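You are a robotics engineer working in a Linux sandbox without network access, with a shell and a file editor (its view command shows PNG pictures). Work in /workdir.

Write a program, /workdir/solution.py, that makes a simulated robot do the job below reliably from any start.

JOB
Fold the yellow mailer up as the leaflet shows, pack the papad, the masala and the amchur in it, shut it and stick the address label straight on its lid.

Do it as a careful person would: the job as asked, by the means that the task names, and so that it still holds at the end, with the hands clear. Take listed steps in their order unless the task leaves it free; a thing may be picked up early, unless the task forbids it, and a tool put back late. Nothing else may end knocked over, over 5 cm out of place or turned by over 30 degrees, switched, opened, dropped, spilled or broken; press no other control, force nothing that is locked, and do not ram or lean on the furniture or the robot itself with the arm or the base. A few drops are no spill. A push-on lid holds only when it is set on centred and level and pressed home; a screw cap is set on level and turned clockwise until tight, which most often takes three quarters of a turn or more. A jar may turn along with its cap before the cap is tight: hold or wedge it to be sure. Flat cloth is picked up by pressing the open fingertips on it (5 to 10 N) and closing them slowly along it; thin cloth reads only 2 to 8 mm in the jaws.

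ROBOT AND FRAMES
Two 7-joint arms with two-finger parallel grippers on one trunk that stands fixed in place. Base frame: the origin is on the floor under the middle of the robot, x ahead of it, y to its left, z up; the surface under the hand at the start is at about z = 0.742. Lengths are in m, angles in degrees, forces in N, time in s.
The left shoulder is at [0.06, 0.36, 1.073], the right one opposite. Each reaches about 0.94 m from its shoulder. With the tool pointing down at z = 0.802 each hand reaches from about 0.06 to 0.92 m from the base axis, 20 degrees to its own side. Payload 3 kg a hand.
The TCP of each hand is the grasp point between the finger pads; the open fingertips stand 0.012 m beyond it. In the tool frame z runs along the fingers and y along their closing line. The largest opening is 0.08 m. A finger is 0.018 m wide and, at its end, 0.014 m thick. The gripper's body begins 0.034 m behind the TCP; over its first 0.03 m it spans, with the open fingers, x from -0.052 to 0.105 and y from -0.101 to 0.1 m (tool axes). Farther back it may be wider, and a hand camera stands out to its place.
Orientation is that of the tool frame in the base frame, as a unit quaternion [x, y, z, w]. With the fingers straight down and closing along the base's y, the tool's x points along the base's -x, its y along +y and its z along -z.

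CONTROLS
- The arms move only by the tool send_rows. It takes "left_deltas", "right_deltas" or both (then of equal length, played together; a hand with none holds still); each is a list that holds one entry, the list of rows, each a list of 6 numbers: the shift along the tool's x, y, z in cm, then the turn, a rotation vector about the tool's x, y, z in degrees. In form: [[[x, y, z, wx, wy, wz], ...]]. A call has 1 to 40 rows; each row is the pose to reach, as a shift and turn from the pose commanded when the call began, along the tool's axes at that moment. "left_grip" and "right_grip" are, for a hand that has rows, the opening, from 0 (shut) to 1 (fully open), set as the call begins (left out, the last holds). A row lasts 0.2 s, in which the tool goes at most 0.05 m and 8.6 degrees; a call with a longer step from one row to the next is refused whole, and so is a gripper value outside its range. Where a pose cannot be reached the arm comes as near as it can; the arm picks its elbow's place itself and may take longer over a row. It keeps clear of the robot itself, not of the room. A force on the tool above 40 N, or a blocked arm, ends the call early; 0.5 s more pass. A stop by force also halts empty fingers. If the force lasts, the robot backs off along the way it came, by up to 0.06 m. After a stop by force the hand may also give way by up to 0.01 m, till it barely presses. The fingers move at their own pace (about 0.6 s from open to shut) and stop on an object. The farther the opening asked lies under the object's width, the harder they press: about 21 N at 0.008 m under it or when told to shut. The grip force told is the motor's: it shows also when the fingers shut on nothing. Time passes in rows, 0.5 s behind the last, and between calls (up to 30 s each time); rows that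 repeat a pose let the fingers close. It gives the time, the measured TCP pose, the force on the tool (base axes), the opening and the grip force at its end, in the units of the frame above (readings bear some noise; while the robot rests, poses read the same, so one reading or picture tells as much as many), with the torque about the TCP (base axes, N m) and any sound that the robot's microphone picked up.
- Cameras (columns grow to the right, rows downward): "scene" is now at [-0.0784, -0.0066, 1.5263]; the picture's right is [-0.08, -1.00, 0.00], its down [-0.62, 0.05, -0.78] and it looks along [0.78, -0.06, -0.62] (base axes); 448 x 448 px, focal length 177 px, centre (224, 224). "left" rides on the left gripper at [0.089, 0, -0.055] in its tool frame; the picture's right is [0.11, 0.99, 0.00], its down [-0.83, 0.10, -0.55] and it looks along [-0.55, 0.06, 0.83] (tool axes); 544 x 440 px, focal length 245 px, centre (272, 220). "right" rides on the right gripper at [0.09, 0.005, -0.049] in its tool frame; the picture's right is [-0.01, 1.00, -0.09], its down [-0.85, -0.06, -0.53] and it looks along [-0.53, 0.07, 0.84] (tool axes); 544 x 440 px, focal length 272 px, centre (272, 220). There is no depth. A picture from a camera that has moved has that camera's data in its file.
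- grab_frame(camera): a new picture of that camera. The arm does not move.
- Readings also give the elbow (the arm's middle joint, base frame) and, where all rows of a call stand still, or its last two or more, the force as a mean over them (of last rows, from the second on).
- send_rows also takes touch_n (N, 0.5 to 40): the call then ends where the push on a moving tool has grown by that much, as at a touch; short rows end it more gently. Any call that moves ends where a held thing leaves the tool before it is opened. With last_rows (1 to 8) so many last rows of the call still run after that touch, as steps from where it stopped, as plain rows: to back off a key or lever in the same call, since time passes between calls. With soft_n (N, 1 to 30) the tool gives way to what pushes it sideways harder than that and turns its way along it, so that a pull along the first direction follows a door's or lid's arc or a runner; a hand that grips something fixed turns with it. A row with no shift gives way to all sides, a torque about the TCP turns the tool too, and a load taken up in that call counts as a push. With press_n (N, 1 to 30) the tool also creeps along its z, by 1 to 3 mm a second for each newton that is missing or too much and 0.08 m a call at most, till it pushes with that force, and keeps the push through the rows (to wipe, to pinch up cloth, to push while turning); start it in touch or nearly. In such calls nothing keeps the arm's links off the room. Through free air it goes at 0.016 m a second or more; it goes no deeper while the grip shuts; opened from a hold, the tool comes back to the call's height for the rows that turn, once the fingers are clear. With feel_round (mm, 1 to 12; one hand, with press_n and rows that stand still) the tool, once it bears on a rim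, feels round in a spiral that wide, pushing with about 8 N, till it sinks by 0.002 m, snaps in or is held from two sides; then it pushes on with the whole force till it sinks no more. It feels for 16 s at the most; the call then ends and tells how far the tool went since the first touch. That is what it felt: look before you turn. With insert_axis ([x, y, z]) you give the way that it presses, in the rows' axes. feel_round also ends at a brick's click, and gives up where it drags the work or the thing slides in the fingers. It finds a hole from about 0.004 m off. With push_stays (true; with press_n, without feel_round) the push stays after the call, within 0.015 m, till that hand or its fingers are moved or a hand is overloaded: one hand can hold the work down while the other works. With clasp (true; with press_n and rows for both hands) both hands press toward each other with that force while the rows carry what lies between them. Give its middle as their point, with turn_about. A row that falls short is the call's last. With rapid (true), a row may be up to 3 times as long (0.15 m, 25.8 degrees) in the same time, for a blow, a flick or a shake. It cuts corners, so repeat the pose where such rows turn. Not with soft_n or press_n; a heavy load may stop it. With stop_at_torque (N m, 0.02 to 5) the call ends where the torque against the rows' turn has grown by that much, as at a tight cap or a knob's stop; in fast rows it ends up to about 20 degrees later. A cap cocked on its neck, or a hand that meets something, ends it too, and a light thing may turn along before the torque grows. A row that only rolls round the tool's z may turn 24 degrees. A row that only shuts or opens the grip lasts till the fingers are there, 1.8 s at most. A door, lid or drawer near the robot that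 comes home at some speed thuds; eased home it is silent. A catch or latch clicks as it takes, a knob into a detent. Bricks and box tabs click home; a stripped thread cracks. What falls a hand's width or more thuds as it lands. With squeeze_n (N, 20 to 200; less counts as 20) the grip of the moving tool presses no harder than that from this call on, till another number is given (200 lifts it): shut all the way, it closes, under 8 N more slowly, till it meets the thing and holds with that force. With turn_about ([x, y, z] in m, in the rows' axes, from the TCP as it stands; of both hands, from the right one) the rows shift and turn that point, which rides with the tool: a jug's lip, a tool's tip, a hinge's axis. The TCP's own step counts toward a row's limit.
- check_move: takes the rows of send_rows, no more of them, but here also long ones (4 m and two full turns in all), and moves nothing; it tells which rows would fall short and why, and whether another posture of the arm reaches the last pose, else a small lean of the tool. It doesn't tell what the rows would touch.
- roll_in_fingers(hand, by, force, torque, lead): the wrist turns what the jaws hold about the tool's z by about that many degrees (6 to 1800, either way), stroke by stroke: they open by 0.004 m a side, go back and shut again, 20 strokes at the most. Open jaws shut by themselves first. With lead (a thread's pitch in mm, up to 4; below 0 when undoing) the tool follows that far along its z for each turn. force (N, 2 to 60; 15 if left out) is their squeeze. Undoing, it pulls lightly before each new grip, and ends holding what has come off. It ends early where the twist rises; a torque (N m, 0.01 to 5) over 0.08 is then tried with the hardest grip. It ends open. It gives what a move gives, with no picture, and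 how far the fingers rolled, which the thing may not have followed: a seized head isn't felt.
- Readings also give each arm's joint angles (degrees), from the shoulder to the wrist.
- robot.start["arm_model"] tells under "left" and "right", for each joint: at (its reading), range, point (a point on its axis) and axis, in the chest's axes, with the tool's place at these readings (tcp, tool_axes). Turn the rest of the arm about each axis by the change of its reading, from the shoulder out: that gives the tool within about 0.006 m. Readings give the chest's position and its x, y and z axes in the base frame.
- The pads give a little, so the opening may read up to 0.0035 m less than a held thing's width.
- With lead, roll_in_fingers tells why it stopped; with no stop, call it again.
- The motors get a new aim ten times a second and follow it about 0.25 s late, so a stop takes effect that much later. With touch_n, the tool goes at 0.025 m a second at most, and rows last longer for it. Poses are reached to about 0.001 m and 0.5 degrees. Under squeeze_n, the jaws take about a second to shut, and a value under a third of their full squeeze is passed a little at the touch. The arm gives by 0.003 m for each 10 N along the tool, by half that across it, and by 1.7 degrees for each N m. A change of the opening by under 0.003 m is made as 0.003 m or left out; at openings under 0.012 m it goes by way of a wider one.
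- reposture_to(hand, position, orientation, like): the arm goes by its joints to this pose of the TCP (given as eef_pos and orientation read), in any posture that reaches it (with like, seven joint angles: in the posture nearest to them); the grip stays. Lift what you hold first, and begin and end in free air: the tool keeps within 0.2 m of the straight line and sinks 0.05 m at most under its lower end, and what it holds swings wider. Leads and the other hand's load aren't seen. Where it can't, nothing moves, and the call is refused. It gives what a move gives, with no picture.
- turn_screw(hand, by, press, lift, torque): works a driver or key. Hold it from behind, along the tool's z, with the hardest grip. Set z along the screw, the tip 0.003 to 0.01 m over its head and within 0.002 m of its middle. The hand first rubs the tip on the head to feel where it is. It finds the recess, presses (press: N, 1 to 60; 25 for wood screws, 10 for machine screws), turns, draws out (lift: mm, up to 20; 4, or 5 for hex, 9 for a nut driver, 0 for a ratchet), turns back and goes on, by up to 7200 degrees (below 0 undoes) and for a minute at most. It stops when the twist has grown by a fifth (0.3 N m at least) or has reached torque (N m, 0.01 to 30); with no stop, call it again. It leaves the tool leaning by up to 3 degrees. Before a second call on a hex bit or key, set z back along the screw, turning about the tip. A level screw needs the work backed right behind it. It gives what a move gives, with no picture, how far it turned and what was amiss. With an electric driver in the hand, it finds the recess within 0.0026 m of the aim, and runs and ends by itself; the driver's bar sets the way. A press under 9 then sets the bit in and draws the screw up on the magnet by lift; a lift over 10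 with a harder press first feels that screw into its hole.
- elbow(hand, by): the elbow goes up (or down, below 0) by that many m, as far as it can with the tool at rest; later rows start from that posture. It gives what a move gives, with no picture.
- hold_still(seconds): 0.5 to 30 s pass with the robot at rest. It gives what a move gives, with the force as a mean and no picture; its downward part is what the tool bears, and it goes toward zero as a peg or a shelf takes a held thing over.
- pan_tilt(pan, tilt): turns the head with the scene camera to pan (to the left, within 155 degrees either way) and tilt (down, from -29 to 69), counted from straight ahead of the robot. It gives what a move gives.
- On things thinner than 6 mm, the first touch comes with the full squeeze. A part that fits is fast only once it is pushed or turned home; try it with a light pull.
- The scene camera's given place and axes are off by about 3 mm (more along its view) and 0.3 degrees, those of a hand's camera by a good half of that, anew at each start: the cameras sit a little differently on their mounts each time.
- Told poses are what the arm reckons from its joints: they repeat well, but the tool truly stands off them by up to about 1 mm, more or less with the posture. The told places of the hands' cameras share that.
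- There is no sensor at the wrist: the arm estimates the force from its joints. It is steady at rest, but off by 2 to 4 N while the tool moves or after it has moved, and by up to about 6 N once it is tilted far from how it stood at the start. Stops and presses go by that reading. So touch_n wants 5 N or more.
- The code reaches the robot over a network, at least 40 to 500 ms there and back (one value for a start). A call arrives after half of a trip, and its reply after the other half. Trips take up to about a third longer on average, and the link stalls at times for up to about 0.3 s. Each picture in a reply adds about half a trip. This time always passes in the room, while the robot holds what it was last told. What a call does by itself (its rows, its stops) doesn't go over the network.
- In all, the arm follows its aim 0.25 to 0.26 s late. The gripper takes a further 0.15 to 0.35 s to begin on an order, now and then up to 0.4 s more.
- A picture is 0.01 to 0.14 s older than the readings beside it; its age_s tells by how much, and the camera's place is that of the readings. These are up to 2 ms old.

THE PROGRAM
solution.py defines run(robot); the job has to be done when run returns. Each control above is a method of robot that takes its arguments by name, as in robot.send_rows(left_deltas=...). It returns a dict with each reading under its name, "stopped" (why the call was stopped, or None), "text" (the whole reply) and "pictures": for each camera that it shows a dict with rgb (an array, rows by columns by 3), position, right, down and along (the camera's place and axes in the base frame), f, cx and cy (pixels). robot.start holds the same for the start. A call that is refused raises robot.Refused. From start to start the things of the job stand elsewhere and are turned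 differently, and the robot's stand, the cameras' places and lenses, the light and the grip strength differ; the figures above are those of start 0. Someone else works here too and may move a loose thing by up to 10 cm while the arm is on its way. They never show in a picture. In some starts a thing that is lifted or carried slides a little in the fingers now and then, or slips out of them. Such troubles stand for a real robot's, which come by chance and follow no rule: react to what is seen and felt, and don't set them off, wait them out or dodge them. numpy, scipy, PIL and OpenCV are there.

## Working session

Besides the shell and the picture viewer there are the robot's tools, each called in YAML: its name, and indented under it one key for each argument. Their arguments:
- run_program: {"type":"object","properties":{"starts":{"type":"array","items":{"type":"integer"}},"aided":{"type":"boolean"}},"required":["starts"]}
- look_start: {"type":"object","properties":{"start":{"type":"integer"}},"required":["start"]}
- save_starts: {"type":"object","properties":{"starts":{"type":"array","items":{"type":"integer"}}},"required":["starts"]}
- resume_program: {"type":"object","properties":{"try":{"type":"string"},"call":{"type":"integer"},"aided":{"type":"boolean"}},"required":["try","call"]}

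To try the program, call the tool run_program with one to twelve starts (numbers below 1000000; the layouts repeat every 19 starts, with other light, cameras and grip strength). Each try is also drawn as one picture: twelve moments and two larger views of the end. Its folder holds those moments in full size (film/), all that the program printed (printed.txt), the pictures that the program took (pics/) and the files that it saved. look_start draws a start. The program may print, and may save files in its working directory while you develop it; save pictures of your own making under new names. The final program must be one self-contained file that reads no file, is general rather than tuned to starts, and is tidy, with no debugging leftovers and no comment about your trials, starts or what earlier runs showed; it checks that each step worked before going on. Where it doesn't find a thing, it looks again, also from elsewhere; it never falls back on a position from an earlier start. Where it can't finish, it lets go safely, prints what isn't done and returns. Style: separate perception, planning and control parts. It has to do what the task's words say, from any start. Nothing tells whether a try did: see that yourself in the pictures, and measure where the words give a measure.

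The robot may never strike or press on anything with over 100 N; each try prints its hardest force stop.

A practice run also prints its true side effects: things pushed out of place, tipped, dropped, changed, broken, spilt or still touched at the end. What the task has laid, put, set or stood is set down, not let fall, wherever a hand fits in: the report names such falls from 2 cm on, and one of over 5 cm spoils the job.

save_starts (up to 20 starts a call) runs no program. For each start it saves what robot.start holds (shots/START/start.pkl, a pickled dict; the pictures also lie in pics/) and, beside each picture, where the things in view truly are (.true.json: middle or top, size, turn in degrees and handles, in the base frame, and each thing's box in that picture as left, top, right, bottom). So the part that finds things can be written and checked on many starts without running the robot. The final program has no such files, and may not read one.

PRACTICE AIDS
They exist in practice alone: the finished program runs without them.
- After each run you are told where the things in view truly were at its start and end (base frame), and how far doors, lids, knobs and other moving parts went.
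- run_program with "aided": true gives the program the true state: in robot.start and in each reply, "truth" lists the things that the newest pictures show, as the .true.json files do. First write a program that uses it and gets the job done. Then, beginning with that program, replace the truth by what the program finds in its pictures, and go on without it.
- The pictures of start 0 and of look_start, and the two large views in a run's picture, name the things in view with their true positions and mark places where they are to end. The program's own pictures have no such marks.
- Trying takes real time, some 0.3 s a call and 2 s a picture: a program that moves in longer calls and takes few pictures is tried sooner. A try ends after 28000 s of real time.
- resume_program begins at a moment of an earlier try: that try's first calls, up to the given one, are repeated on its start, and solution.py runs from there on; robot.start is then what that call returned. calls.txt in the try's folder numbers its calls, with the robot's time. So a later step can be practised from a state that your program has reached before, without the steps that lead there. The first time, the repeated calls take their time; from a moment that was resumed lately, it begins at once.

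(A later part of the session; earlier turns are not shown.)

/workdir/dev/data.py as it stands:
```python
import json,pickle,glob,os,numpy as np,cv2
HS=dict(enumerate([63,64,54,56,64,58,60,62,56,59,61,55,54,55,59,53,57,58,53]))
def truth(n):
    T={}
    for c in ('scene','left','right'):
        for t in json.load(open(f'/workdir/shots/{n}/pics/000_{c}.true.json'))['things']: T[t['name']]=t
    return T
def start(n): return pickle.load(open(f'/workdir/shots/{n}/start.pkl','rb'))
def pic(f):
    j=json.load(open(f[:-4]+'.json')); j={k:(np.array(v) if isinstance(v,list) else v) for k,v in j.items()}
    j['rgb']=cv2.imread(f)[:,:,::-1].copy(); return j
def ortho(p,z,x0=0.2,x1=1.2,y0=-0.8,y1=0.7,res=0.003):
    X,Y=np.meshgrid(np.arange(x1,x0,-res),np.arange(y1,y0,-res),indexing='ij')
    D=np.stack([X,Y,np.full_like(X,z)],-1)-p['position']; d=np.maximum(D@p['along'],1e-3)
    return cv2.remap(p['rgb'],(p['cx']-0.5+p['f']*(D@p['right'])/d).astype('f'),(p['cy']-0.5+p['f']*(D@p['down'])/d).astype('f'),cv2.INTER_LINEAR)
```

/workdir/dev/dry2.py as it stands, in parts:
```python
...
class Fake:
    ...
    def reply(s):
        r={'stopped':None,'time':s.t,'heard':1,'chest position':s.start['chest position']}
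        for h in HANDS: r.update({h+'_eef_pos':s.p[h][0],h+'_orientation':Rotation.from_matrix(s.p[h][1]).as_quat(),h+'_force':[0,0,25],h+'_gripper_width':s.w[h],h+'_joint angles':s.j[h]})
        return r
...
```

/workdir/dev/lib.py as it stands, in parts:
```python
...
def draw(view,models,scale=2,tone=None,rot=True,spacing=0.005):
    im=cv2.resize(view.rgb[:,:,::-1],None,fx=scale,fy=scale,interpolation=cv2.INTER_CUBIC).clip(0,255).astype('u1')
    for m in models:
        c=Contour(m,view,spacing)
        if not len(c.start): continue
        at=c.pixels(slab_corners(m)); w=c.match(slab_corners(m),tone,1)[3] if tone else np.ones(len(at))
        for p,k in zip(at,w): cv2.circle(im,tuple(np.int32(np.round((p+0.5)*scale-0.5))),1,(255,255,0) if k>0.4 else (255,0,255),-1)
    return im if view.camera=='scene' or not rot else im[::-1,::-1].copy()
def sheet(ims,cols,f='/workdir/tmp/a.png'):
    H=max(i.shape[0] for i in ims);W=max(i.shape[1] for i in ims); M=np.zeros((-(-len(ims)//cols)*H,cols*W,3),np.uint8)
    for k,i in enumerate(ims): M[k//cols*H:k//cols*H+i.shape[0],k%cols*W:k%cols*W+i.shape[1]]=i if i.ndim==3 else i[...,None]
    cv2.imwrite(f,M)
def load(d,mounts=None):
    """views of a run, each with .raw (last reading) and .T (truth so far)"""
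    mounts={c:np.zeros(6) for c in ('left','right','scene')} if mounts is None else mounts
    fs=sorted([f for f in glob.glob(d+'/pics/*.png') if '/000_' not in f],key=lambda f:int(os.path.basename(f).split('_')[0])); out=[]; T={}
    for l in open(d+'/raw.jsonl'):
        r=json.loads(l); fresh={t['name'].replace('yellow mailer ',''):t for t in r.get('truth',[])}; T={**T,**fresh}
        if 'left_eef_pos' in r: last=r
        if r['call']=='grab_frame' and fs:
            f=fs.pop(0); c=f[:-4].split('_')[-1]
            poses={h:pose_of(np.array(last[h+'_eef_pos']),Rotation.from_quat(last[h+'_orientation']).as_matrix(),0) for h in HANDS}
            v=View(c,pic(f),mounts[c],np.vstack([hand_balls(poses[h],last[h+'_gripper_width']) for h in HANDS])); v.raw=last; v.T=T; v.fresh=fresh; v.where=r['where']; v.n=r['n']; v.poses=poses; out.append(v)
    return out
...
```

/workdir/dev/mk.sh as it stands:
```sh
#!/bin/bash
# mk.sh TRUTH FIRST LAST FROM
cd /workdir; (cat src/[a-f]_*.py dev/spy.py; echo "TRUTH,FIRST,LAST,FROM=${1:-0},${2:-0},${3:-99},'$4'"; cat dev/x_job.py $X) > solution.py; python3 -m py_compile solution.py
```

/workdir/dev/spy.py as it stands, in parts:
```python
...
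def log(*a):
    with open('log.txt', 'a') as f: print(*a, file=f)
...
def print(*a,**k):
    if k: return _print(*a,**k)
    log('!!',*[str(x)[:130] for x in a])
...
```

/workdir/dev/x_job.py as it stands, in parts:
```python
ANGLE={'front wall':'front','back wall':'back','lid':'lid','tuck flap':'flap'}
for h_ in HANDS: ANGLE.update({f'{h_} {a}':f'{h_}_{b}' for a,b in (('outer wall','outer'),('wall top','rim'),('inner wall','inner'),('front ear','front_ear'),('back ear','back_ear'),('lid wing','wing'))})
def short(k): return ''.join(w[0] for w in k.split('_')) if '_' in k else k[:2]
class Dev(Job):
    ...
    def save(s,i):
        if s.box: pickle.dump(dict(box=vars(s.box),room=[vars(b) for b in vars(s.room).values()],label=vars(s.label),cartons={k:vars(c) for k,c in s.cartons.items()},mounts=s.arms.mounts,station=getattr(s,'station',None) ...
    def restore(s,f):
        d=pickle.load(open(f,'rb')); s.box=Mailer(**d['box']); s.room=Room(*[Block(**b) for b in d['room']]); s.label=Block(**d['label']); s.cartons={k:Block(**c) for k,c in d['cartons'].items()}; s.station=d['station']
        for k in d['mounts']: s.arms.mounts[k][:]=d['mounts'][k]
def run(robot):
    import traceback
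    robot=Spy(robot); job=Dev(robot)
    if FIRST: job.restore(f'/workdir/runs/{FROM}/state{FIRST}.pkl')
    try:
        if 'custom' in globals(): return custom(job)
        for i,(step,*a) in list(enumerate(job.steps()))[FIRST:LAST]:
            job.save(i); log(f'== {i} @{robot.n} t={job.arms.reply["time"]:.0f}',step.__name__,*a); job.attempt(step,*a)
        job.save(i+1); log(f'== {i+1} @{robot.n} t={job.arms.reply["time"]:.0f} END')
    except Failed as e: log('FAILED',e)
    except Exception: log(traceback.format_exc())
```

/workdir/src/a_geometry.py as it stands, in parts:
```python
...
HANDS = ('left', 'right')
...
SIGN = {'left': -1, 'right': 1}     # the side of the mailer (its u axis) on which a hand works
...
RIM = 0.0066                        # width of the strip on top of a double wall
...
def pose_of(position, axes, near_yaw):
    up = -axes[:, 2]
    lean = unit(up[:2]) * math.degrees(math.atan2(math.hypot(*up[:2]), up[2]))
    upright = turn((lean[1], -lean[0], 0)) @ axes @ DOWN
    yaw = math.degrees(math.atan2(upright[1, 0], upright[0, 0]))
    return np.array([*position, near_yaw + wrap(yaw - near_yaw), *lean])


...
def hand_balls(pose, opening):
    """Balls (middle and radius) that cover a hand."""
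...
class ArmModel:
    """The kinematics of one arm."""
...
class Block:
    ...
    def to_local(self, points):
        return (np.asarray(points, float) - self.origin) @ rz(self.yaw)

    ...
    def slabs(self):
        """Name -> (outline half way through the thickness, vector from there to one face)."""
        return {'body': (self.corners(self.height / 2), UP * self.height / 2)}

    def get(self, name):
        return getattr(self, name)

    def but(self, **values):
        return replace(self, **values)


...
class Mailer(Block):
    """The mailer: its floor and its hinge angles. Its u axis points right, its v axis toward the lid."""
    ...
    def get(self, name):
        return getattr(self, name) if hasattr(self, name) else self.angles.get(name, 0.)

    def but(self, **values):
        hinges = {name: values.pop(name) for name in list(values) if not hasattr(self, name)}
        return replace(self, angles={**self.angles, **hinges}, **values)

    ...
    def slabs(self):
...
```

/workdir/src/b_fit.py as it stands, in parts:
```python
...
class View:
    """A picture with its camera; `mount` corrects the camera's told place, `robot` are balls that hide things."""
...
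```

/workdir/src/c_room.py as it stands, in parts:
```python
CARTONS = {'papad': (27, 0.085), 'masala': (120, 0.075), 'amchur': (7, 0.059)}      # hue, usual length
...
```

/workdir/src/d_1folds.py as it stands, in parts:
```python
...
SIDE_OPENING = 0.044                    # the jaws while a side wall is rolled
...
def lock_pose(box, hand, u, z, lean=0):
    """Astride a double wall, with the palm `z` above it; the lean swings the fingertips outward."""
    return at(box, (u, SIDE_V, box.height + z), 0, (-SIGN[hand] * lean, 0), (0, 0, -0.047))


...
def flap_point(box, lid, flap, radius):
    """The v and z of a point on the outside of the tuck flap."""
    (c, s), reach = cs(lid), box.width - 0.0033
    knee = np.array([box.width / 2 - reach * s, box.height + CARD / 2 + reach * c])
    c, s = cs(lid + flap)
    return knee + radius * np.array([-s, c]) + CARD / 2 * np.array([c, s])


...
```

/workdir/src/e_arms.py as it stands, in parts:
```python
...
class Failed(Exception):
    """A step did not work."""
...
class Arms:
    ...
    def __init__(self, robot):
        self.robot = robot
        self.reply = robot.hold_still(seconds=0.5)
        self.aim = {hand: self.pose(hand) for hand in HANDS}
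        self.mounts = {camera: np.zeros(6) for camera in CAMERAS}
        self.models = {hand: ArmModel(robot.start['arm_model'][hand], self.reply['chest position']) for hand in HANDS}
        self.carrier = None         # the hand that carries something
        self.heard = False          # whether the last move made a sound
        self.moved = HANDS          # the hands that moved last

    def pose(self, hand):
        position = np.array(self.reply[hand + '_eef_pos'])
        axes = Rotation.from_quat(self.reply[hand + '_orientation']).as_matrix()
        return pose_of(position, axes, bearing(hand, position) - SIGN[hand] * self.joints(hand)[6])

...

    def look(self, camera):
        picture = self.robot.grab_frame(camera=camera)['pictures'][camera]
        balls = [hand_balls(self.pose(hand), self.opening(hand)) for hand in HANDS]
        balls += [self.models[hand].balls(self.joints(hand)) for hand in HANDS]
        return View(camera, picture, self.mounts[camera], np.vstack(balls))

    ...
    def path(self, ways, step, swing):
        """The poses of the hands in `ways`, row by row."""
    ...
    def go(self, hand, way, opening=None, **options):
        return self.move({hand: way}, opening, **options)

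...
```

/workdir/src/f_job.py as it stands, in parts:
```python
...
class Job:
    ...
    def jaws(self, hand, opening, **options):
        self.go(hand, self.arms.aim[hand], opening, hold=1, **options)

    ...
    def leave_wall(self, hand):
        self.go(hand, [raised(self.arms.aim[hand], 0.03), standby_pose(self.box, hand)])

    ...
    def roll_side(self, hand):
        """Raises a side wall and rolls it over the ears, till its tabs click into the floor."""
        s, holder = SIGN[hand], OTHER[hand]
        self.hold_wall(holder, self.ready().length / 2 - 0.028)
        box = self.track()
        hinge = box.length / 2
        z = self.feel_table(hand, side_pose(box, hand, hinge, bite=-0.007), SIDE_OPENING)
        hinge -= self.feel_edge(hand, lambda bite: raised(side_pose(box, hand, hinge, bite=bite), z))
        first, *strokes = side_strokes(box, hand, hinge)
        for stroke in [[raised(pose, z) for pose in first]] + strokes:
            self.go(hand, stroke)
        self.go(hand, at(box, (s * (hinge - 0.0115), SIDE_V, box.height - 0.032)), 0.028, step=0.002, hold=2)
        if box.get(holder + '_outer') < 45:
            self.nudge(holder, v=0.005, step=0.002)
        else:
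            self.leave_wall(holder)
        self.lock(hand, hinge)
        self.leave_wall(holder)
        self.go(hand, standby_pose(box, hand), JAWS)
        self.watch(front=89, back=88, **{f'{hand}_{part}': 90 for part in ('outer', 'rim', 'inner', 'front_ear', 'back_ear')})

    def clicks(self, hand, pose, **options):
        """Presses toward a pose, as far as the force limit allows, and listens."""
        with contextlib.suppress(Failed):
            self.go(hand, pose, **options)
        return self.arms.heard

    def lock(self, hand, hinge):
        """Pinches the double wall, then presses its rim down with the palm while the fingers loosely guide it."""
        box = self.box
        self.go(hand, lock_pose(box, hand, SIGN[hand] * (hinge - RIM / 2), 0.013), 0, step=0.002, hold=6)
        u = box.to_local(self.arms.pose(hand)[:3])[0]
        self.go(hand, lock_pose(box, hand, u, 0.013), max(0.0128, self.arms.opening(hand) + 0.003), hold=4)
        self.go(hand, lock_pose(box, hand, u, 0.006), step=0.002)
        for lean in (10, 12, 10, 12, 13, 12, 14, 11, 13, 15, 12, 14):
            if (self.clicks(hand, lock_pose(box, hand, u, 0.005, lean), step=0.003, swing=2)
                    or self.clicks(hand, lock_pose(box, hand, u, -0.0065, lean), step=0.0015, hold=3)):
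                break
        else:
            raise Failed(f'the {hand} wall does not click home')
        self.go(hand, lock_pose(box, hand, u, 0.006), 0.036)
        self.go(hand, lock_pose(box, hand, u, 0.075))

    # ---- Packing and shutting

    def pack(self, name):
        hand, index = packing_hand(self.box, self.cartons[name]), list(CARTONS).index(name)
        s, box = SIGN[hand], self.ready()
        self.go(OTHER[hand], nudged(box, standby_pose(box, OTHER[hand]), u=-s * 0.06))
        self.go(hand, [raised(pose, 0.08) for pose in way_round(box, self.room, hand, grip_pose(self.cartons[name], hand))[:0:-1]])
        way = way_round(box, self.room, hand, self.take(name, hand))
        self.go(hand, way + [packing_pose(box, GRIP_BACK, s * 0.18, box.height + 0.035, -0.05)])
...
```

```bash
cd /workdir; cat dev/calls.py | head -30; python3 dev/calls.py 068_1 233 250 l | cut -c1-130; echo; python3 dev/calls.py 068_0 361 374 r | cut -c1-130; echo; python3 dev/calls.py 068_16 223 238 l | cut -c1-130
```

```text
"""calls.py run first last [hands]"""
import sys,json,glob,pickle
exec(open('/workdir/src/a_geometry.py').read())
d=glob.glob('/workdir/runs/'+sys.argv[1].replace('_','_start'))[0]; a,b=int(sys.argv[2]),int(sys.argv[3]); hs=sys.argv[4] if len(sys.argv)>4 else 'lr'
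box=Mailer(**pickle.load(open(max(glob.glob(d+'/state*.pkl'),key=lambda f:int(f.split('state')[-1][:-4])),'rb'))['box']); T={}; last={}
tr=[]
try:
    f=open(d+'/tracks.pkl','rb')
    while 1: tr.append(pickle.load(f))
except Exception: pass
print(f'L/2 {box.length*500:.1f} W/2 {box.width*500:.1f} H {box.height*1000:.1f}')
for l in open(d+'/raw.jsonl'):
    r=json.loads(l); F={t['name'].replace('yellow mailer ',''):t for t in r.get('truth',[])}; T.update(F)
    if not a<=r['n']<=b or 'left_eef_pos' not in r or r['call']=='grab_frame': continue
    old=[t for t in tr if t[1]<r['n']]
    if old: box=Mailer(**old[-1][4])
    o=f"{r['n']} {r['where'][0]}"
    for h in HANDS:
        if h[0] in hs:
            p=pose_of(np.array(r[h+'_eef_pos']),Rotation.from_quat(r[h+'_orientation']).as_matrix(),0)
            o+=f' {h[0]}:'+','.join(f'{x*1000:.1f}' for x in box.to_local(tip_of(p)))+' F'+','.join(f'{x:.0f}' for x in r[h+'_force']@rz(box.yaw))+f" w{r[h+'_gripper_width']*1000:.1f}/{r[h+'_finger_force']:.0f}"
            if 'j' in hs: o+=' j'+','.join(f'{x:.0f}' for x in r[h+'_joint angles'])
    if 'yellow mailer' in F:
        m=F['yellow mailer']; e=box.to_local(m['centre'])*1000
        if np.abs(e[:2]).max()>1.5 or m['tilt']: o+=f" M{e[0]:.0f},{e[1]:.0f} t{m['tilt']}"
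    for k,t in sorted(F.items()):
        if 'now' in t and abs(t['now']-last.get(k,0))>1.5: o+=' '+''.join(w[0] for w in k.replace(' wall','').split())+f"={t['now']:.0f}"; last[k]=t['now']
    print(o+(' STOP' if r['stopped'] else '')+(' CLICK' if 'heard' in r else ''))
L/2 87.7 W/2 54.7 H 63.8
233 roll_side+10 l:-71.1,-22.3,78.5 F-1,1,0 w43.9/0 f=83 lbe=89 lfe=89 li=69 lo=88 lt=11 rbe=80 rfe=83
234 roll_side+10 l:-67.1,-22.4,71.9 F0,2,2 w43.9/0 li=78 lo=90 lt=13
235 roll_side+10 l:-65.5,-22.0,53.1 F-1,1,3 w44.4/1 b=79 lbe=95 lfe=100 li=100
236 roll_side+10 l:-68.0,-22.5,30.9 F1,2,1 w44.2/0 lbe=89 lfe=89 li=125 lo=89
237 roll_side+11 l:-77.0,-21.4,31.1 F-1,2,1 w28.1/1 M-2,2 t0 li=128 lo=90 lt=22 STOP
238 roll_side+11 l:-74.5,-22.6,31.1 F-2,1,-0 w28.1/1 M1,2 t0
239 roll_side+13 l:-74.4,-22.7,31.1 F-2,1,-0 w28.1/2 M1,2 t0 f=87
240 lock+3 l:-83.9,-21.9,29.7 F-3,2,2 w8.9/25 M1,2 t0 li=122 lt=57
241 lock+5 l:-83.8,-22.3,29.5 F-0,1,1 w12.0/3 M-0,2 t0 lt=53
242 lock+6 l:-83.9,-21.7,23.8 F-2,2,4 w11.8/3 M-0,2 t0 lt=55
243 clicks+3 l:-92.0,-22.5,22.6 F3,0,-1 w12.2/4 M-7,2 t0 li=120 lt=58
244 clicks+3 l:-91.5,-21.3,22.0 F-10,-2,30 w12.7/6 M-6,2 t0 li=116 lt=63
245 clicks+3 l:-92.6,-21.1,23.8 F1,1,4 w11.8/27 M-7,2 t0
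246 clicks+3 l:-92.8,-21.4,22.1 F-9,-2,31 w12.0/28 M-7,2 t0
247 clicks+3 l:-92.4,-21.6,22.1 F-0,2,-1 w11.8/28 M-6,3 t0
248 clicks+3 l:-91.8,-21.5,22.3 F-10,-3,33 w11.8/26 M-5,3 t0 li=118
249 clicks+3 l:-91.7,-21.8,23.5 F0,2,2 w11.8/28 M-5,3 t0
250 clicks+3 l:-92.0,-21.7,22.2 F-9,-2,31 w12.0/28 M-5,3 t0

L/2 94.4 W/2 52.7 H 63.1
361 roll_side+11 r:82.6,-22.0,30.7 F-3,0,-0 w28.8/2 f=90 lbe=89 lfe=90 li=96 lo=90 lt=84 rbe=90 rfe=90 ri=52 ro=90 rt=99
362 leave_wall+1 r:84.0,-21.4,30.7 F0,0,-0 w28.4/1 M3,1 t0 b=88 l=4
363 lock+3 r:90.9,-21.0,31.2 F-2,-1,5 w18.4/17 M4,2 t0 ri=75 rt=89
364 lock+5 r:91.0,-22.1,28.7 F-1,-0,-0 w20.5/2 M5,1 t0 ri=72 rt=91
365 lock+6 r:91.1,-21.5,25.0 F0,1,6 w19.1/16 M5,1 t0 ri=82 rt=83
366 clicks+3 r:97.7,-20.5,25.7 F-3,-2,10 w18.7/15 M8,2 t0 ri=97 rt=74
367 clicks+3 r:99.3,-21.1,19.5 F2,-6,22 w22.3/2 M10,1 t0 ri=91 rt=79
368 clicks+3 r:101.5,-22.2,21.2 F-0,1,-1 w22.7/3 M13,0 t1
369 clicks+3 r:101.1,-21.3,19.2 F2,-6,21 w23.0/3 M12,1 t0
370 clicks+3 r:99.2,-21.7,21.7 F0,-0,-0 w22.0/2 M11,1 t1
371 clicks+3 r:99.2,-21.0,19.5 F2,-5,20 w22.3/2 M10,1 t0
372 clicks+3 r:101.1,-22.1,21.6 F0,0,-1 w22.7/3 M13,-1 t1
373 clicks+3 r:101.0,-21.3,19.4 F2,-4,20 w23.0/3 M12,1 t0
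374 clicks+3 r:101.4,-22.1,21.6 F-0,1,-0 w23.0/3 M13,-1 t1

L/2 81.7 W/2 56.1 H 58.4
223 roll_side+10 l:-65.4,-22.4,50.6 F-1,-0,2 w44.0/0 f=85 lbe=90 lfe=90 li=93 lo=90 lt=21 rbe=81 rfe=83
224 roll_side+10 l:-67.1,-22.2,29.3 F0,-1,3 w44.0/1 li=119 lo=88
225 roll_side+11 l:-69.8,-22.6,26.9 F0,0,2 w27.9/0 li=126 lo=90 lt=24
226 roll_side+13 l:-69.8,-22.6,26.9 F0,-0,2 w27.9/1 f=90
227 lock+3 l:-78.6,-21.6,26.0 F-3,-1,5 w9.0/34 li=123 lt=56
228 lock+5 l:-77.4,-22.2,25.4 F2,1,3 w13.2/1 lt=52
229 lock+6 l:-77.8,-22.7,17.9 F3,-1,3 w13.2/2
230 clicks+3 l:-83.9,-22.3,17.8 F7,-3,1 w13.9/4 M-3,1 t0 lt=57
231 clicks+3 l:-83.6,-21.7,17.3 F-1,-8,30 w13.2/1 M-3,1 t0 li=116 lt=63
232 clicks+3 l:-85.1,-23.2,17.3 F8,-1,-1 w14.1/5 M-4,0 t0
233 clicks+3 l:-84.2,-22.8,16.4 F3,-8,28 w13.2/2 M-4,0 t0 li=110 lt=71
234 clicks+3 l:-85.0,-22.9,16.9 F6,-1,-3 w13.9/3 M-4,0 t0 li=112 lt=68
235 clicks+3 l:-84.3,-22.2,15.5 F2,-6,24 w12.9/0 M-4,0 t0 li=101 lt=80
236 clicks+3 l:-85.6,-23.5,16.8 F7,-2,-2 w14.0/4 M-5,1 t0 CLICK
237 lock+13 l:-78.9,-22.3,18.2 F0,-0,1 w35.8/0 M-5,1 t0
238 lock+14 l:-78.9,-22.3,86.2 F-0,-1,-0 w35.8/0 M-5,1 t0
```

```bash
cd /workdir; python3 dev/calls.py 068_0 256 268 l | cut -c1-110; python3 - <<'E'
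s=open('src/f_job.py').read()
a=s.index("    def lock("); b=s.index("    # ---- Packing and shutting")
s=s[:a]+'''    def lock(self, hand, u):
        """Pinches the double wall, then presses its rim down with the palm while the fingers loosely guide it.

        Friction lets the tabs go only a little way each time, so both are repeated. Returns whether they clicked.
        """
        box, arms = self.box, self.arms
        for opening in (0.0132, 0.0136, 0.013, 0.014, 0.0132, 0.0146, 0.0128, 0.0138, 0.0134, 0.015):
            if self.clicks(hand, lock_pose(box, hand, u, 0.013), opening=0, step=0.002, hold=6):
                return True
            u, pinched = box.to_local(arms.pose(hand)[:3])[0], arms.opening(hand)
            self.go(hand, lock_pose(box, hand, u, 0.013), max(opening, pinched + 0.0035), hold=4)
            for lean in (10, 12, 10, 12, 13, 14):
                if (self.clicks(hand, lock_pose(box, hand, u, 0.005, lean), step=0.003, swing=2)
                        or pinched < 0.0115 and self.clicks(hand, lock_pose(box, hand, u, -0.0065, lean), step=0.0015, hold=3)):
                    return True
                if pinched >= 0.0115 or arms.squeeze(hand) > 12:
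                    break
            self.jaws(hand, arms.opening(hand) + 0.005)
            self.go(hand, lock_pose(box, hand, u, 0.013), step=0.004, swing=3)
        return False

'''+s[b:]
s=s.replace('''        self.lock(hand, hinge)
        self.leave_wall(holder)
''','''        if not self.lock(hand, s * (hinge - RIM / 2)):
            self.go(hand, sum(strokes[1:], [])[::-1], SIDE_OPENING)
            raise Failed(f'the {hand} wall does not click home')
        u = box.to_local(self.arms.pose(hand)[:3])[0] - s * 0.005
        self.go(hand, lock_pose(box, hand, u, 0.006), 0.036)
        self.go(hand, lock_pose(box, hand, u, 0.075))
        self.leave_wall(holder)
''')
open('src/f_job.py','w').write(s)
s=open('src/e_arms.py').read()
s=s.replace('''    def look(self''','''    def squeeze(self, hand):
        return self.reply[hand + '_finger_force']

    def look(self''')
open('src/e_arms.py','w').write(s)
s=open('dev/x_job.py').read()
s=s.replace("def run(robot):","""def last_box(run,call):
    f=open(f'/workdir/runs/{run}/tracks.pkl','rb'); b=None
    try:
        while 1:
            t=pickle.load(f)
            if t[1]<=call: b=t[4]
    except EOFError: return Mailer(**b)
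def run(robot):""")
open('dev/x_job.py','w').write(s)
E
cat > tmp/x1.py <<'E'
def custom(job):
    t=job.arms.reply['time']; run,call,hand=min([('068_start1',239,'left'),('068_start0',362,'right'),('068_start0',257,'left')],key=lambda o:abs(t-[json.loads(l) for l in open(f'/workdir/runs/{o[0]}/raw.jsonl')][o[1]-1]['time']))
    job.restore(f'/workdir/runs/{run}/state9.pkl'); job.box=last_box(run,call); job.save(0)
    log('RESULT',job.lock(hand,SIGN[hand]*(job.box.length/2-RIM/2)))
E
X=tmp/x1.py dev/mk.sh 1 0 99
```

```text
L/2 94.4 W/2 52.7 H 63.1
256 roll_side+11 l:-86.1,-22.2,31.2 F2,0,2 w28.1/0 f=83 lbe=80 lfe=81 rbe=80 rfe=82
257 roll_side+13 l:-86.1,-22.2,31.2 F2,0,2 w28.1/0 f=88
258 lock+3 l:-91.5,-21.9,31.1 F10,1,3 w2.9/21 lfe=88
259 lock+5 l:-91.3,-22.3,29.3 F0,1,1 w13.0/0 lfe=82
260 lock+6 l:-91.1,-22.3,22.7 F1,-0,2 w13.0/0
261 clicks+3 l:-99.7,-21.8,22.3 F-0,-0,1 w13.0/0 lfe=80
262 clicks+3 l:-98.4,-21.1,15.2 F-2,1,14 w13.0/0
263 clicks+3 l:-101.0,-22.0,22.3 F0,-1,0 w13.0/0 lfe=75
264 clicks+3 l:-100.6,-21.9,14.9 F-1,-0,11 w13.0/0
265 clicks+3 l:-100.0,-22.3,22.0 F1,-0,0 w13.0/0
266 clicks+3 l:-98.5,-21.0,14.9 F-1,-1,11 w13.0/0 lfe=78
267 clicks+3 l:-101.3,-22.2,22.6 F-0,-1,-0 w13.0/0 lfe=75
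268 clicks+3 l:-100.5,-21.7,15.0 F1,1,10 w13.0/0
```

resume_program:
  try: "068_start0"
  call: 362
  aided: true

```text
start 0: the program ran to its end; ended at 1004 s after 161 calls; force stops 4, the hardest at 47 N; side effects: none; picture: runs/069_start0/film.png
truly, at the start (base frame, m): yellow mailer middle [0.52, -0.26, 0.744], turned -100.0 degrees; papad middle [0.598, 0.066, 0.751], turned 90.0 degrees; yellow mailer inside top [0.524, -0.261, 0.745], turned -100.0 degrees; masala middle [0.574, 0.168, 0.752], turned -62.0 degrees; amchur middle [0.802, -0.16, 0.753], turned -111.0 degrees; address label middle [0.692, -0.547, 0.818], turned -119.0 degrees; yellow mailer right back ear middle [0.58, -0.388, 0.744], turned to 0.0 degrees (shut 90.0, open 0.0); yellow mailer right outer wall middle [0.497, -0.384, 0.744], turned to -0.0 degrees (shut 90.0, open 0.0); yellow mailer right wall top middle [0.491, -0.419, 0.744], turned to -0.0 degrees (shut 90.0, open 0.0); yellow mailer right inner wall middle [0.485, -0.452, 0.744], turned to -0.0 degrees (shut 90.0, open 0.0); yellow mailer back wall middle [0.603, -0.276, 0.744], turned to -0.0 degrees (shut 90.0, open 0.0); yellow mailer right lid wing middle [0.665, -0.395, 0.744], turned to 0.0 degrees (shut 90.0, open 0.0); yellow mailer right front ear middle [0.418, -0.358, 0.744], turned to -0.0 degrees (shut 90.0, open 0.0); yellow mailer lid middle [0.683, -0.291, 0.744], turned to -0.0 degrees (shut 90.0, open 0.0); yellow mailer front wall middle [0.438, -0.245, 0.744], turned to -0.0 degrees (shut 90.0, open 0.0); yellow mailer left inner wall middle [0.555, -0.069, 0.744], turned to -0.0 degrees (shut 90.0, open 0.0)
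truly, at the end (base frame, m): yellow mailer middle [0.607, -0.044, 0.744], turned -72.0 degrees; papad middle [0.846, -0.328, 0.751], turned -8.0 degrees; yellow mailer inside top [0.611, -0.043, 0.746], turned -72.0 degrees; masala middle [0.611, -0.459, 0.752], turned -143.0 degrees; amchur middle [0.813, -0.413, 0.753], turned 172.0 degrees; address label middle [0.692, -0.547, 0.818], turned -119.0 degrees; yellow mailer right outer wall middle [0.646, -0.164, 0.744], turned to -0.0 degrees (shut 90.0, open 0.0); yellow mailer right front ear middle [0.564, -0.178, 0.744], turned to 0.0 degrees (shut 90.0, open 0.0); yellow mailer right wall top middle [0.657, -0.197, 0.744], turned to 0.1 degrees (shut 90.0, open 0.0); yellow mailer front wall middle [0.528, -0.07, 0.744], turned to 0.0 degrees (shut 90.0, open 0.0); yellow mailer right inner wall middle [0.668, -0.229, 0.744], turned to 0.0 degrees (shut 90.0, open 0.0); yellow mailer right back ear middle [0.721, -0.127, 0.744], turned to 0.0 degrees (shut 90.0, open 0.0); yellow mailer back wall middle [0.687, -0.018, 0.744], turned to -0.0 degrees (shut 90.0, open 0.0); yellow mailer left inner wall middle [0.546, 0.141, 0.744], turned to 0.0 degrees (shut 90.0, open 0.0); yellow mailer left wall top middle [0.557, 0.109, 0.744], turned to -0.0 degrees (shut 90.0, open 0.0); yellow mailer left front ear middle [0.493, 0.039, 0.744], turned to 0.0 degrees (shut 90.0, open 0.0)
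truly, parts that move: yellow mailer right back ear turns from 90 (shut) to 0 (open) degrees: 0 at the start, 0 to 0 on the way, 0 at the end; yellow mailer right outer wall turns from 90 (shut) to 0 (open) degrees: -0 at the start, -0 to -0 on the way, -0 at the end; yellow mailer right wall top turns from 90 (shut) to 0 (open) degrees: -0 at the start, -0 to 0.1 on the way, 0.1 at the end; yellow mailer right inner wall turns from 90 (shut) to 0 (open) degrees: -0 at the start, -0 to -0 on the way, 0 at the end; yellow mailer back wall turns from 90 (shut) to 0 (open) degrees: -0 at the start, -0 to -0 on the way, -0 at the end; yellow mailer right lid wing turns from 90 (shut) to 0 (open) degrees: 0 at the start, 0 to 0 on the way, 0 at the end; yellow mailer right front ear turns from 90 (shut) to 0 (open) degrees: -0 at the start, -0 to -0 on the way, 0 at the end; yellow mailer lid turns from 90 (shut) to 0 (open) degrees: -0 at the start, -0 to -0 on the way, 0 at the end
```

```bash
cd /workdir; python3 dev/calls.py 068_13 30 35 lj | cut -c1-130; python3 dev/calls.py 068_0 246 251 l | cut -c1-130; cat > tmp/t1.py <<'E'
exec(open('/workdir/dev/lib.py').read())
V=[v for v in load('runs/068_start13') if 26<v.n<42]
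print([(v.n,v.camera) for v in V]); T=truth(13)
for k in CARTONS: print(k,T[k]['size'])
sheet([draw(v,[],1) for v in V[:3]],3)
E
rm -f tmp/a.png; python3 tmp/t1.py
```

```text
L/2 85.5 W/2 52.5 H 55.1
31 take+5 l:342.3,78.9,40.5 F1,1,-1 w79.9/0 j9,54,-8,80,1,44,63
33 take+10 l:341.9,78.8,28.9 F1,0,0 w64.0/0 j9,56,-8,79,2,43,63
34 take+11 l:341.4,77.2,21.6 F1,-1,-1 w64.0/0 j9,57,-8,78,2,43,63 STOP
35 withdraw+4 l:341.4,79.0,90.1 F1,1,-1 w64.0/0 j10,49,-8,81,1,47,62
L/2 94.4 W/2 52.7 H 63.1
247 feel_table+2 l:-268.0,-22.1,-1.7 F1,-2,2 w43.9/0 b=82 f=83 rbe=80 rfe=82
248 feel_table+6 l:-268.0,-22.2,0.6 F1,-0,1 w43.9/0
249 feel_edge+4 l:-264.3,-23.6,0.5 F-12,-4,4 w41.0/0
250 roll_side+10 l:-211.6,-22.6,42.8 F1,0,1 w43.9/0 lfe=81
251 roll_side+10 l:-154.7,-22.0,86.1 F2,-1,0 w43.9/0 lbe=80
[(28, 'left'), (30, 'left'), (32, 'left'), (38, 'left'), (39, 'right'), (40, 'scene')]
papad [0.091, 0.043, 0.019]
masala [0.079, 0.042, 0.021]
amchur [0.056, 0.038, 0.02]
```

View /workdir/tmp/a.png

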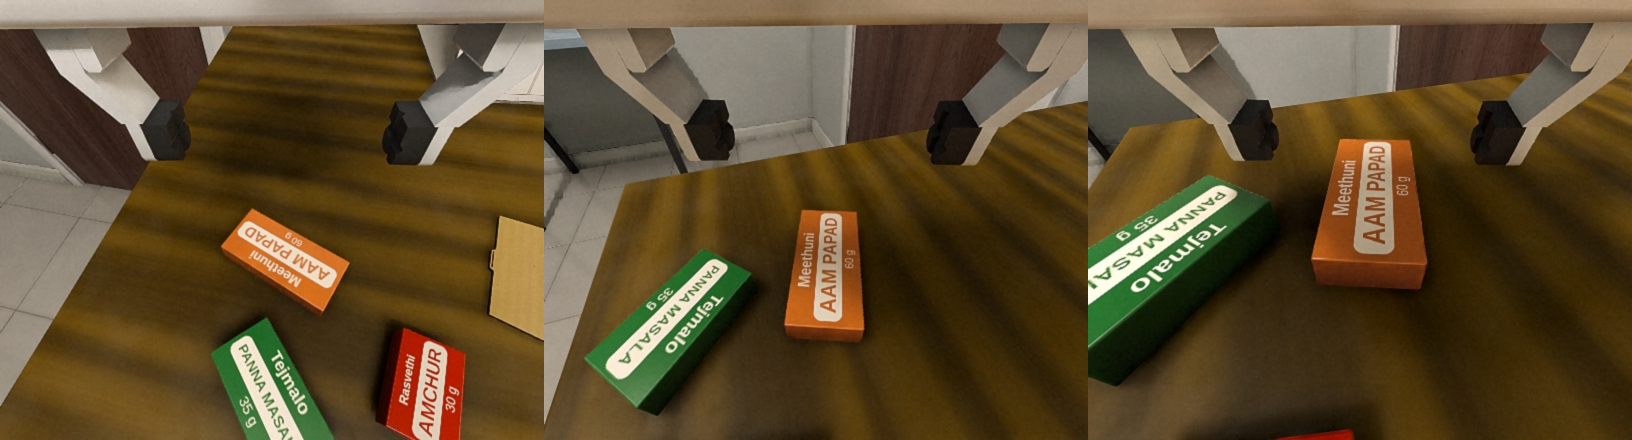

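```bash
cd /workdir; cat > dev/trk.py <<'E'
exec(open('/workdir/dev/lib.py').read())
ANGLE={'front wall':'front','back wall':'back','lid':'lid','tuck flap':'flap'}
for h_ in HANDS: ANGLE.update({f'{h_} {a}':f'{h_}_{b}' for a,b in (('outer wall','outer'),('wall top','rim'),('inner wall','inner'),('front ear','front_ear'),('back ear','back_ear'),('lid wing','wing'))})
def short(k): return ''.join(w[0] for w in k.split('_')) if '_' in k else k[:2]
_s=start(0); ARMS={h:ArmModel(_s['arm_model'][h],_s['chest position']) for h in HANDS}
def tracks(run,only=None):
    """yields (n, where, views, prior, expected, truth pose+angles, fresh angle names)"""
    d='/workdir/runs/'+run.replace('_','_start'); R=[json.loads(l) for l in open(d+'/raw.jsonl')]
    fs=sorted([f for f in glob.glob(d+'/pics/*.png') if '/000_' not in f],key=lambda f:int(os.path.basename(f).split('_')[0])); P=dict(zip([r['n'] for r in R if r['call']=='grab_frame'],fs))
    f=open(d+'/tracks.pkl','rb')
    while 1:
        try: n0,n1,prior,e,box,mounts=pickle.load(f)
        except EOFError: return
        if only and n1 not in only or n0+1 not in P: continue
        last=[r for r in R[:n0] if 'left_eef_pos' in r][-1]
        balls=np.vstack([hand_balls(pose_of(np.array(last[h+'_eef_pos']),Rotation.from_quat(last[h+'_orientation']).as_matrix(),0),last[h+'_gripper_width']) for h in HANDS]+[ARMS[h].balls(np.array(last[h+'_joint angles'])) for h in HANDS])
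        views=[View(P[n][:-4].split('_')[-1],pic(P[n]),mounts[P[n][:-4].split('_')[-1]],balls) for n in range(n0+1,n1+1) if n in P]
        T={t['name'].replace('yellow mailer ',''):t for r in R[n0:n1] for t in r.get('truth',[])}; prior=Mailer(**prior); A={ANGLE[k]:T[k]['now'] for k in ANGLE if k in T}
        t=prior.but(**e).but(**A)
        if 'yellow mailer' in T: m=T['yellow mailer']; t=t.but(x=m['centre'][0],y=m['centre'][1],yaw=m['yaw'])
        else:
            k=[k for k in ('front wall','back wall','left outer wall','right outer wall') if k in T]
            if k: dd=np.mean([np.array(T[q]['centre'])-t.slabs()[ANGLE[q]][0].mean(0) for q in k],0); t=t.but(x=t.x+dd[0],y=t.y+dd[1])
        yield n1,'/'.join(w.split('+')[0].replace('fold_','') for w in R[n0]['where'] if not w.startswith('track')),views,prior,e,t,A,T
E
cat > tmp/t1.py <<'E'
exec(open('/workdir/dev/trk.py').read())
L=list(tracks('068_16')); print(len(L),' '.join(f'{t[0]}:{t[1][:1]}{t[1].split("/")[-1][:4]}' for t in L))
W=[t for t in L if t[1].startswith('watch')]
sheet([draw(v,[t[5]],1) for t in (W[5],W[-5],W[-2]) for v in t[2]],3)
E
rm -f tmp/a.png; python3 tmp/t1.py
```

```text
49 42:wdrag 54:wdrag 65:wdrag 71:rfron 84:ffron 97:wfron 101:rback 115:bback 127:wback 131:rear 145:wear 149:rear 166:wear 171:rear 184:wear 188:rear 201:wear 206:rroll 216:rroll 244:wroll 248:rroll 257:rroll 282:wroll 287:rpack 302:ppack 309:ppack 314:wpack 318:rpack 333:ppack 341:ppack 346:wpack 350:rpack 365:ppack 373:ppack 378:wpack 382:rwing 391:wwing 402:wwing 406:rwing 416:wwing 427:wwing 432:rflap 441:fflap 452:wflap 456:rtuck 470:wtuck 474:rstic 489:sstic 512:wstic
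```

View /workdir/tmp/a.png

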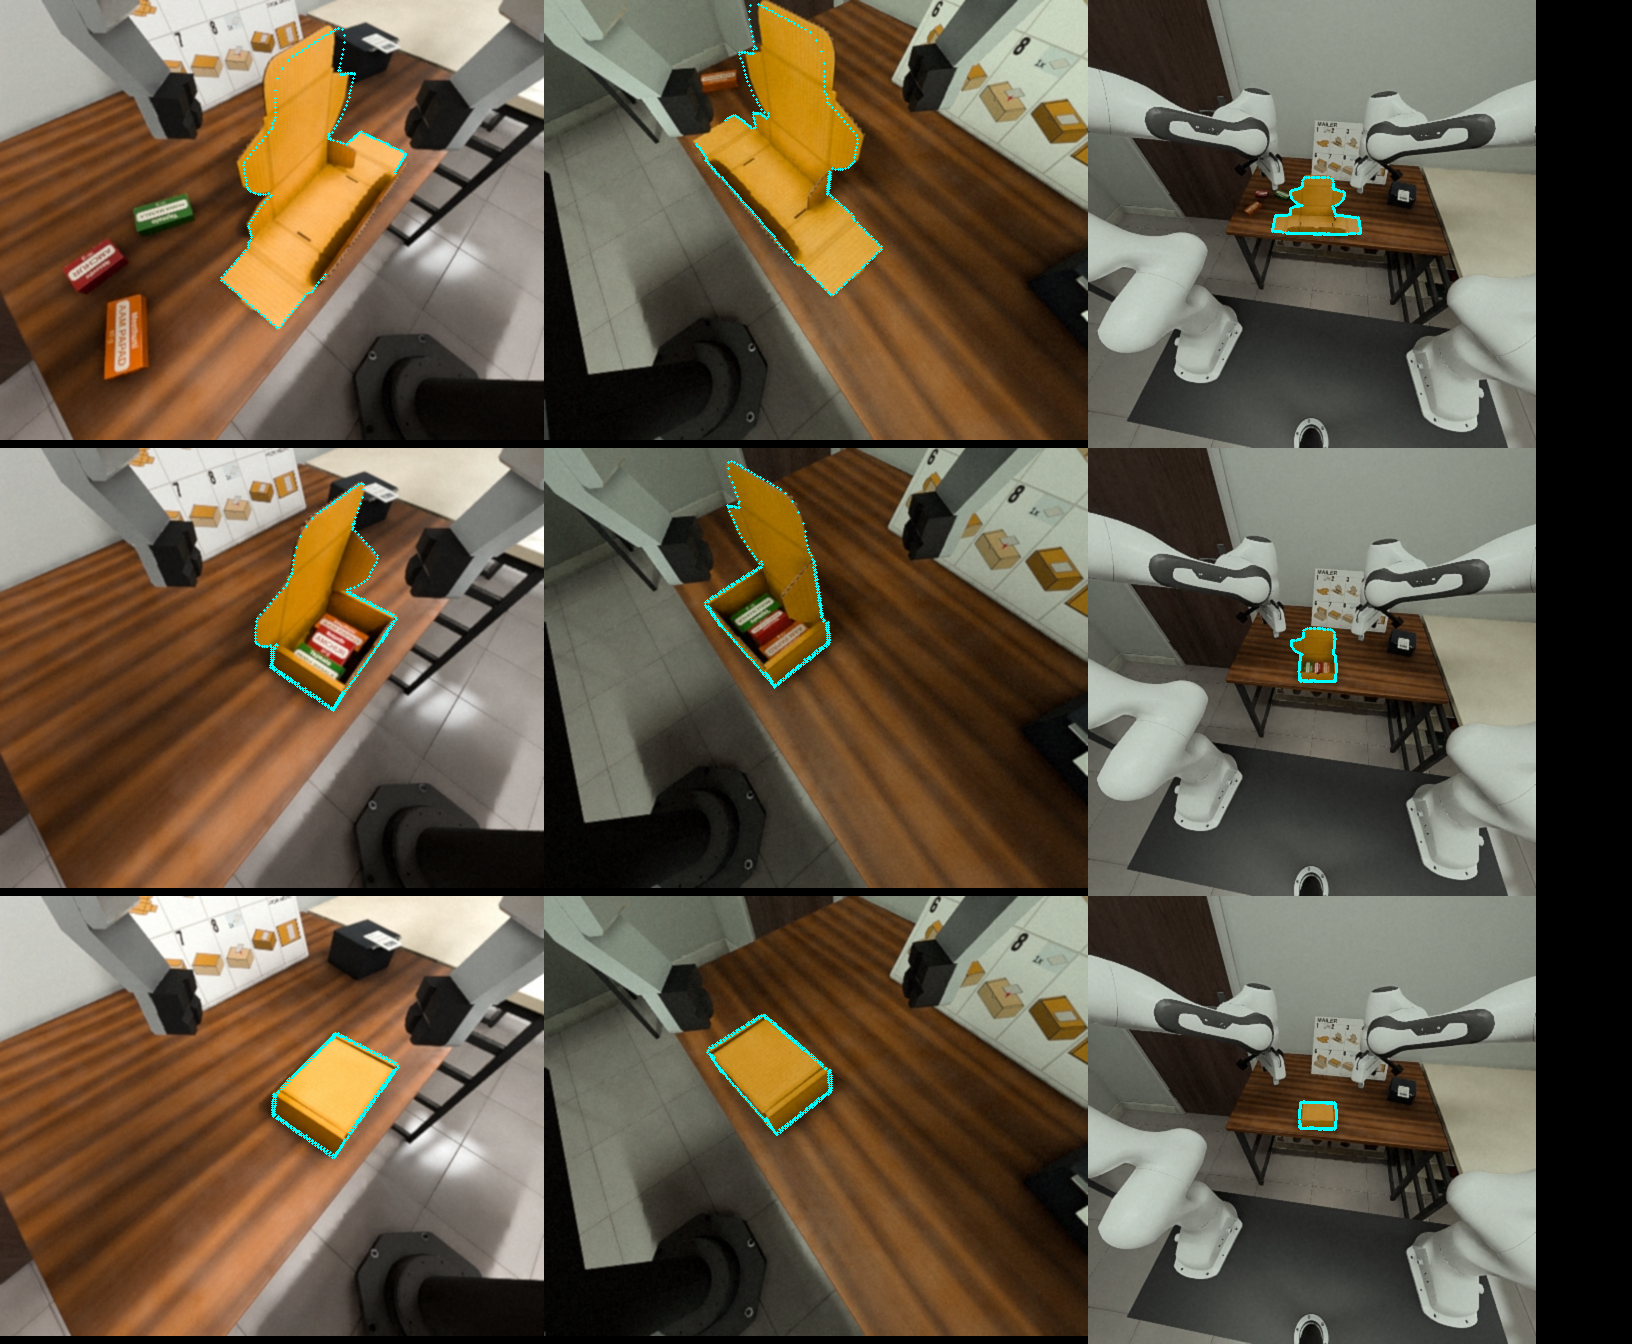

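```bash
cd /workdir; cat > tmp/t1.py <<'E'
exec(open('/workdir/dev/trk.py').read())
L=list(tracks('064_1')); M=list(tracks('068_1'))
W=[t for t in M if t[1].startswith('watch')]; Rd=[t for t in M if t[1].startswith('ready')]
ims=[draw(v,[],1) for v in W[-4][2][:2]+Rd[-4][2][:1]+L[-5][2][:2]+L[-9][2][:1]]
sheet([cv2.resize(i,None,fx=0.85,fy=0.85,interpolation=cv2.INTER_AREA) for i in ims],3)
E
rm -f tmp/a.png; python3 tmp/t1.py
```

```text
(no output)
```

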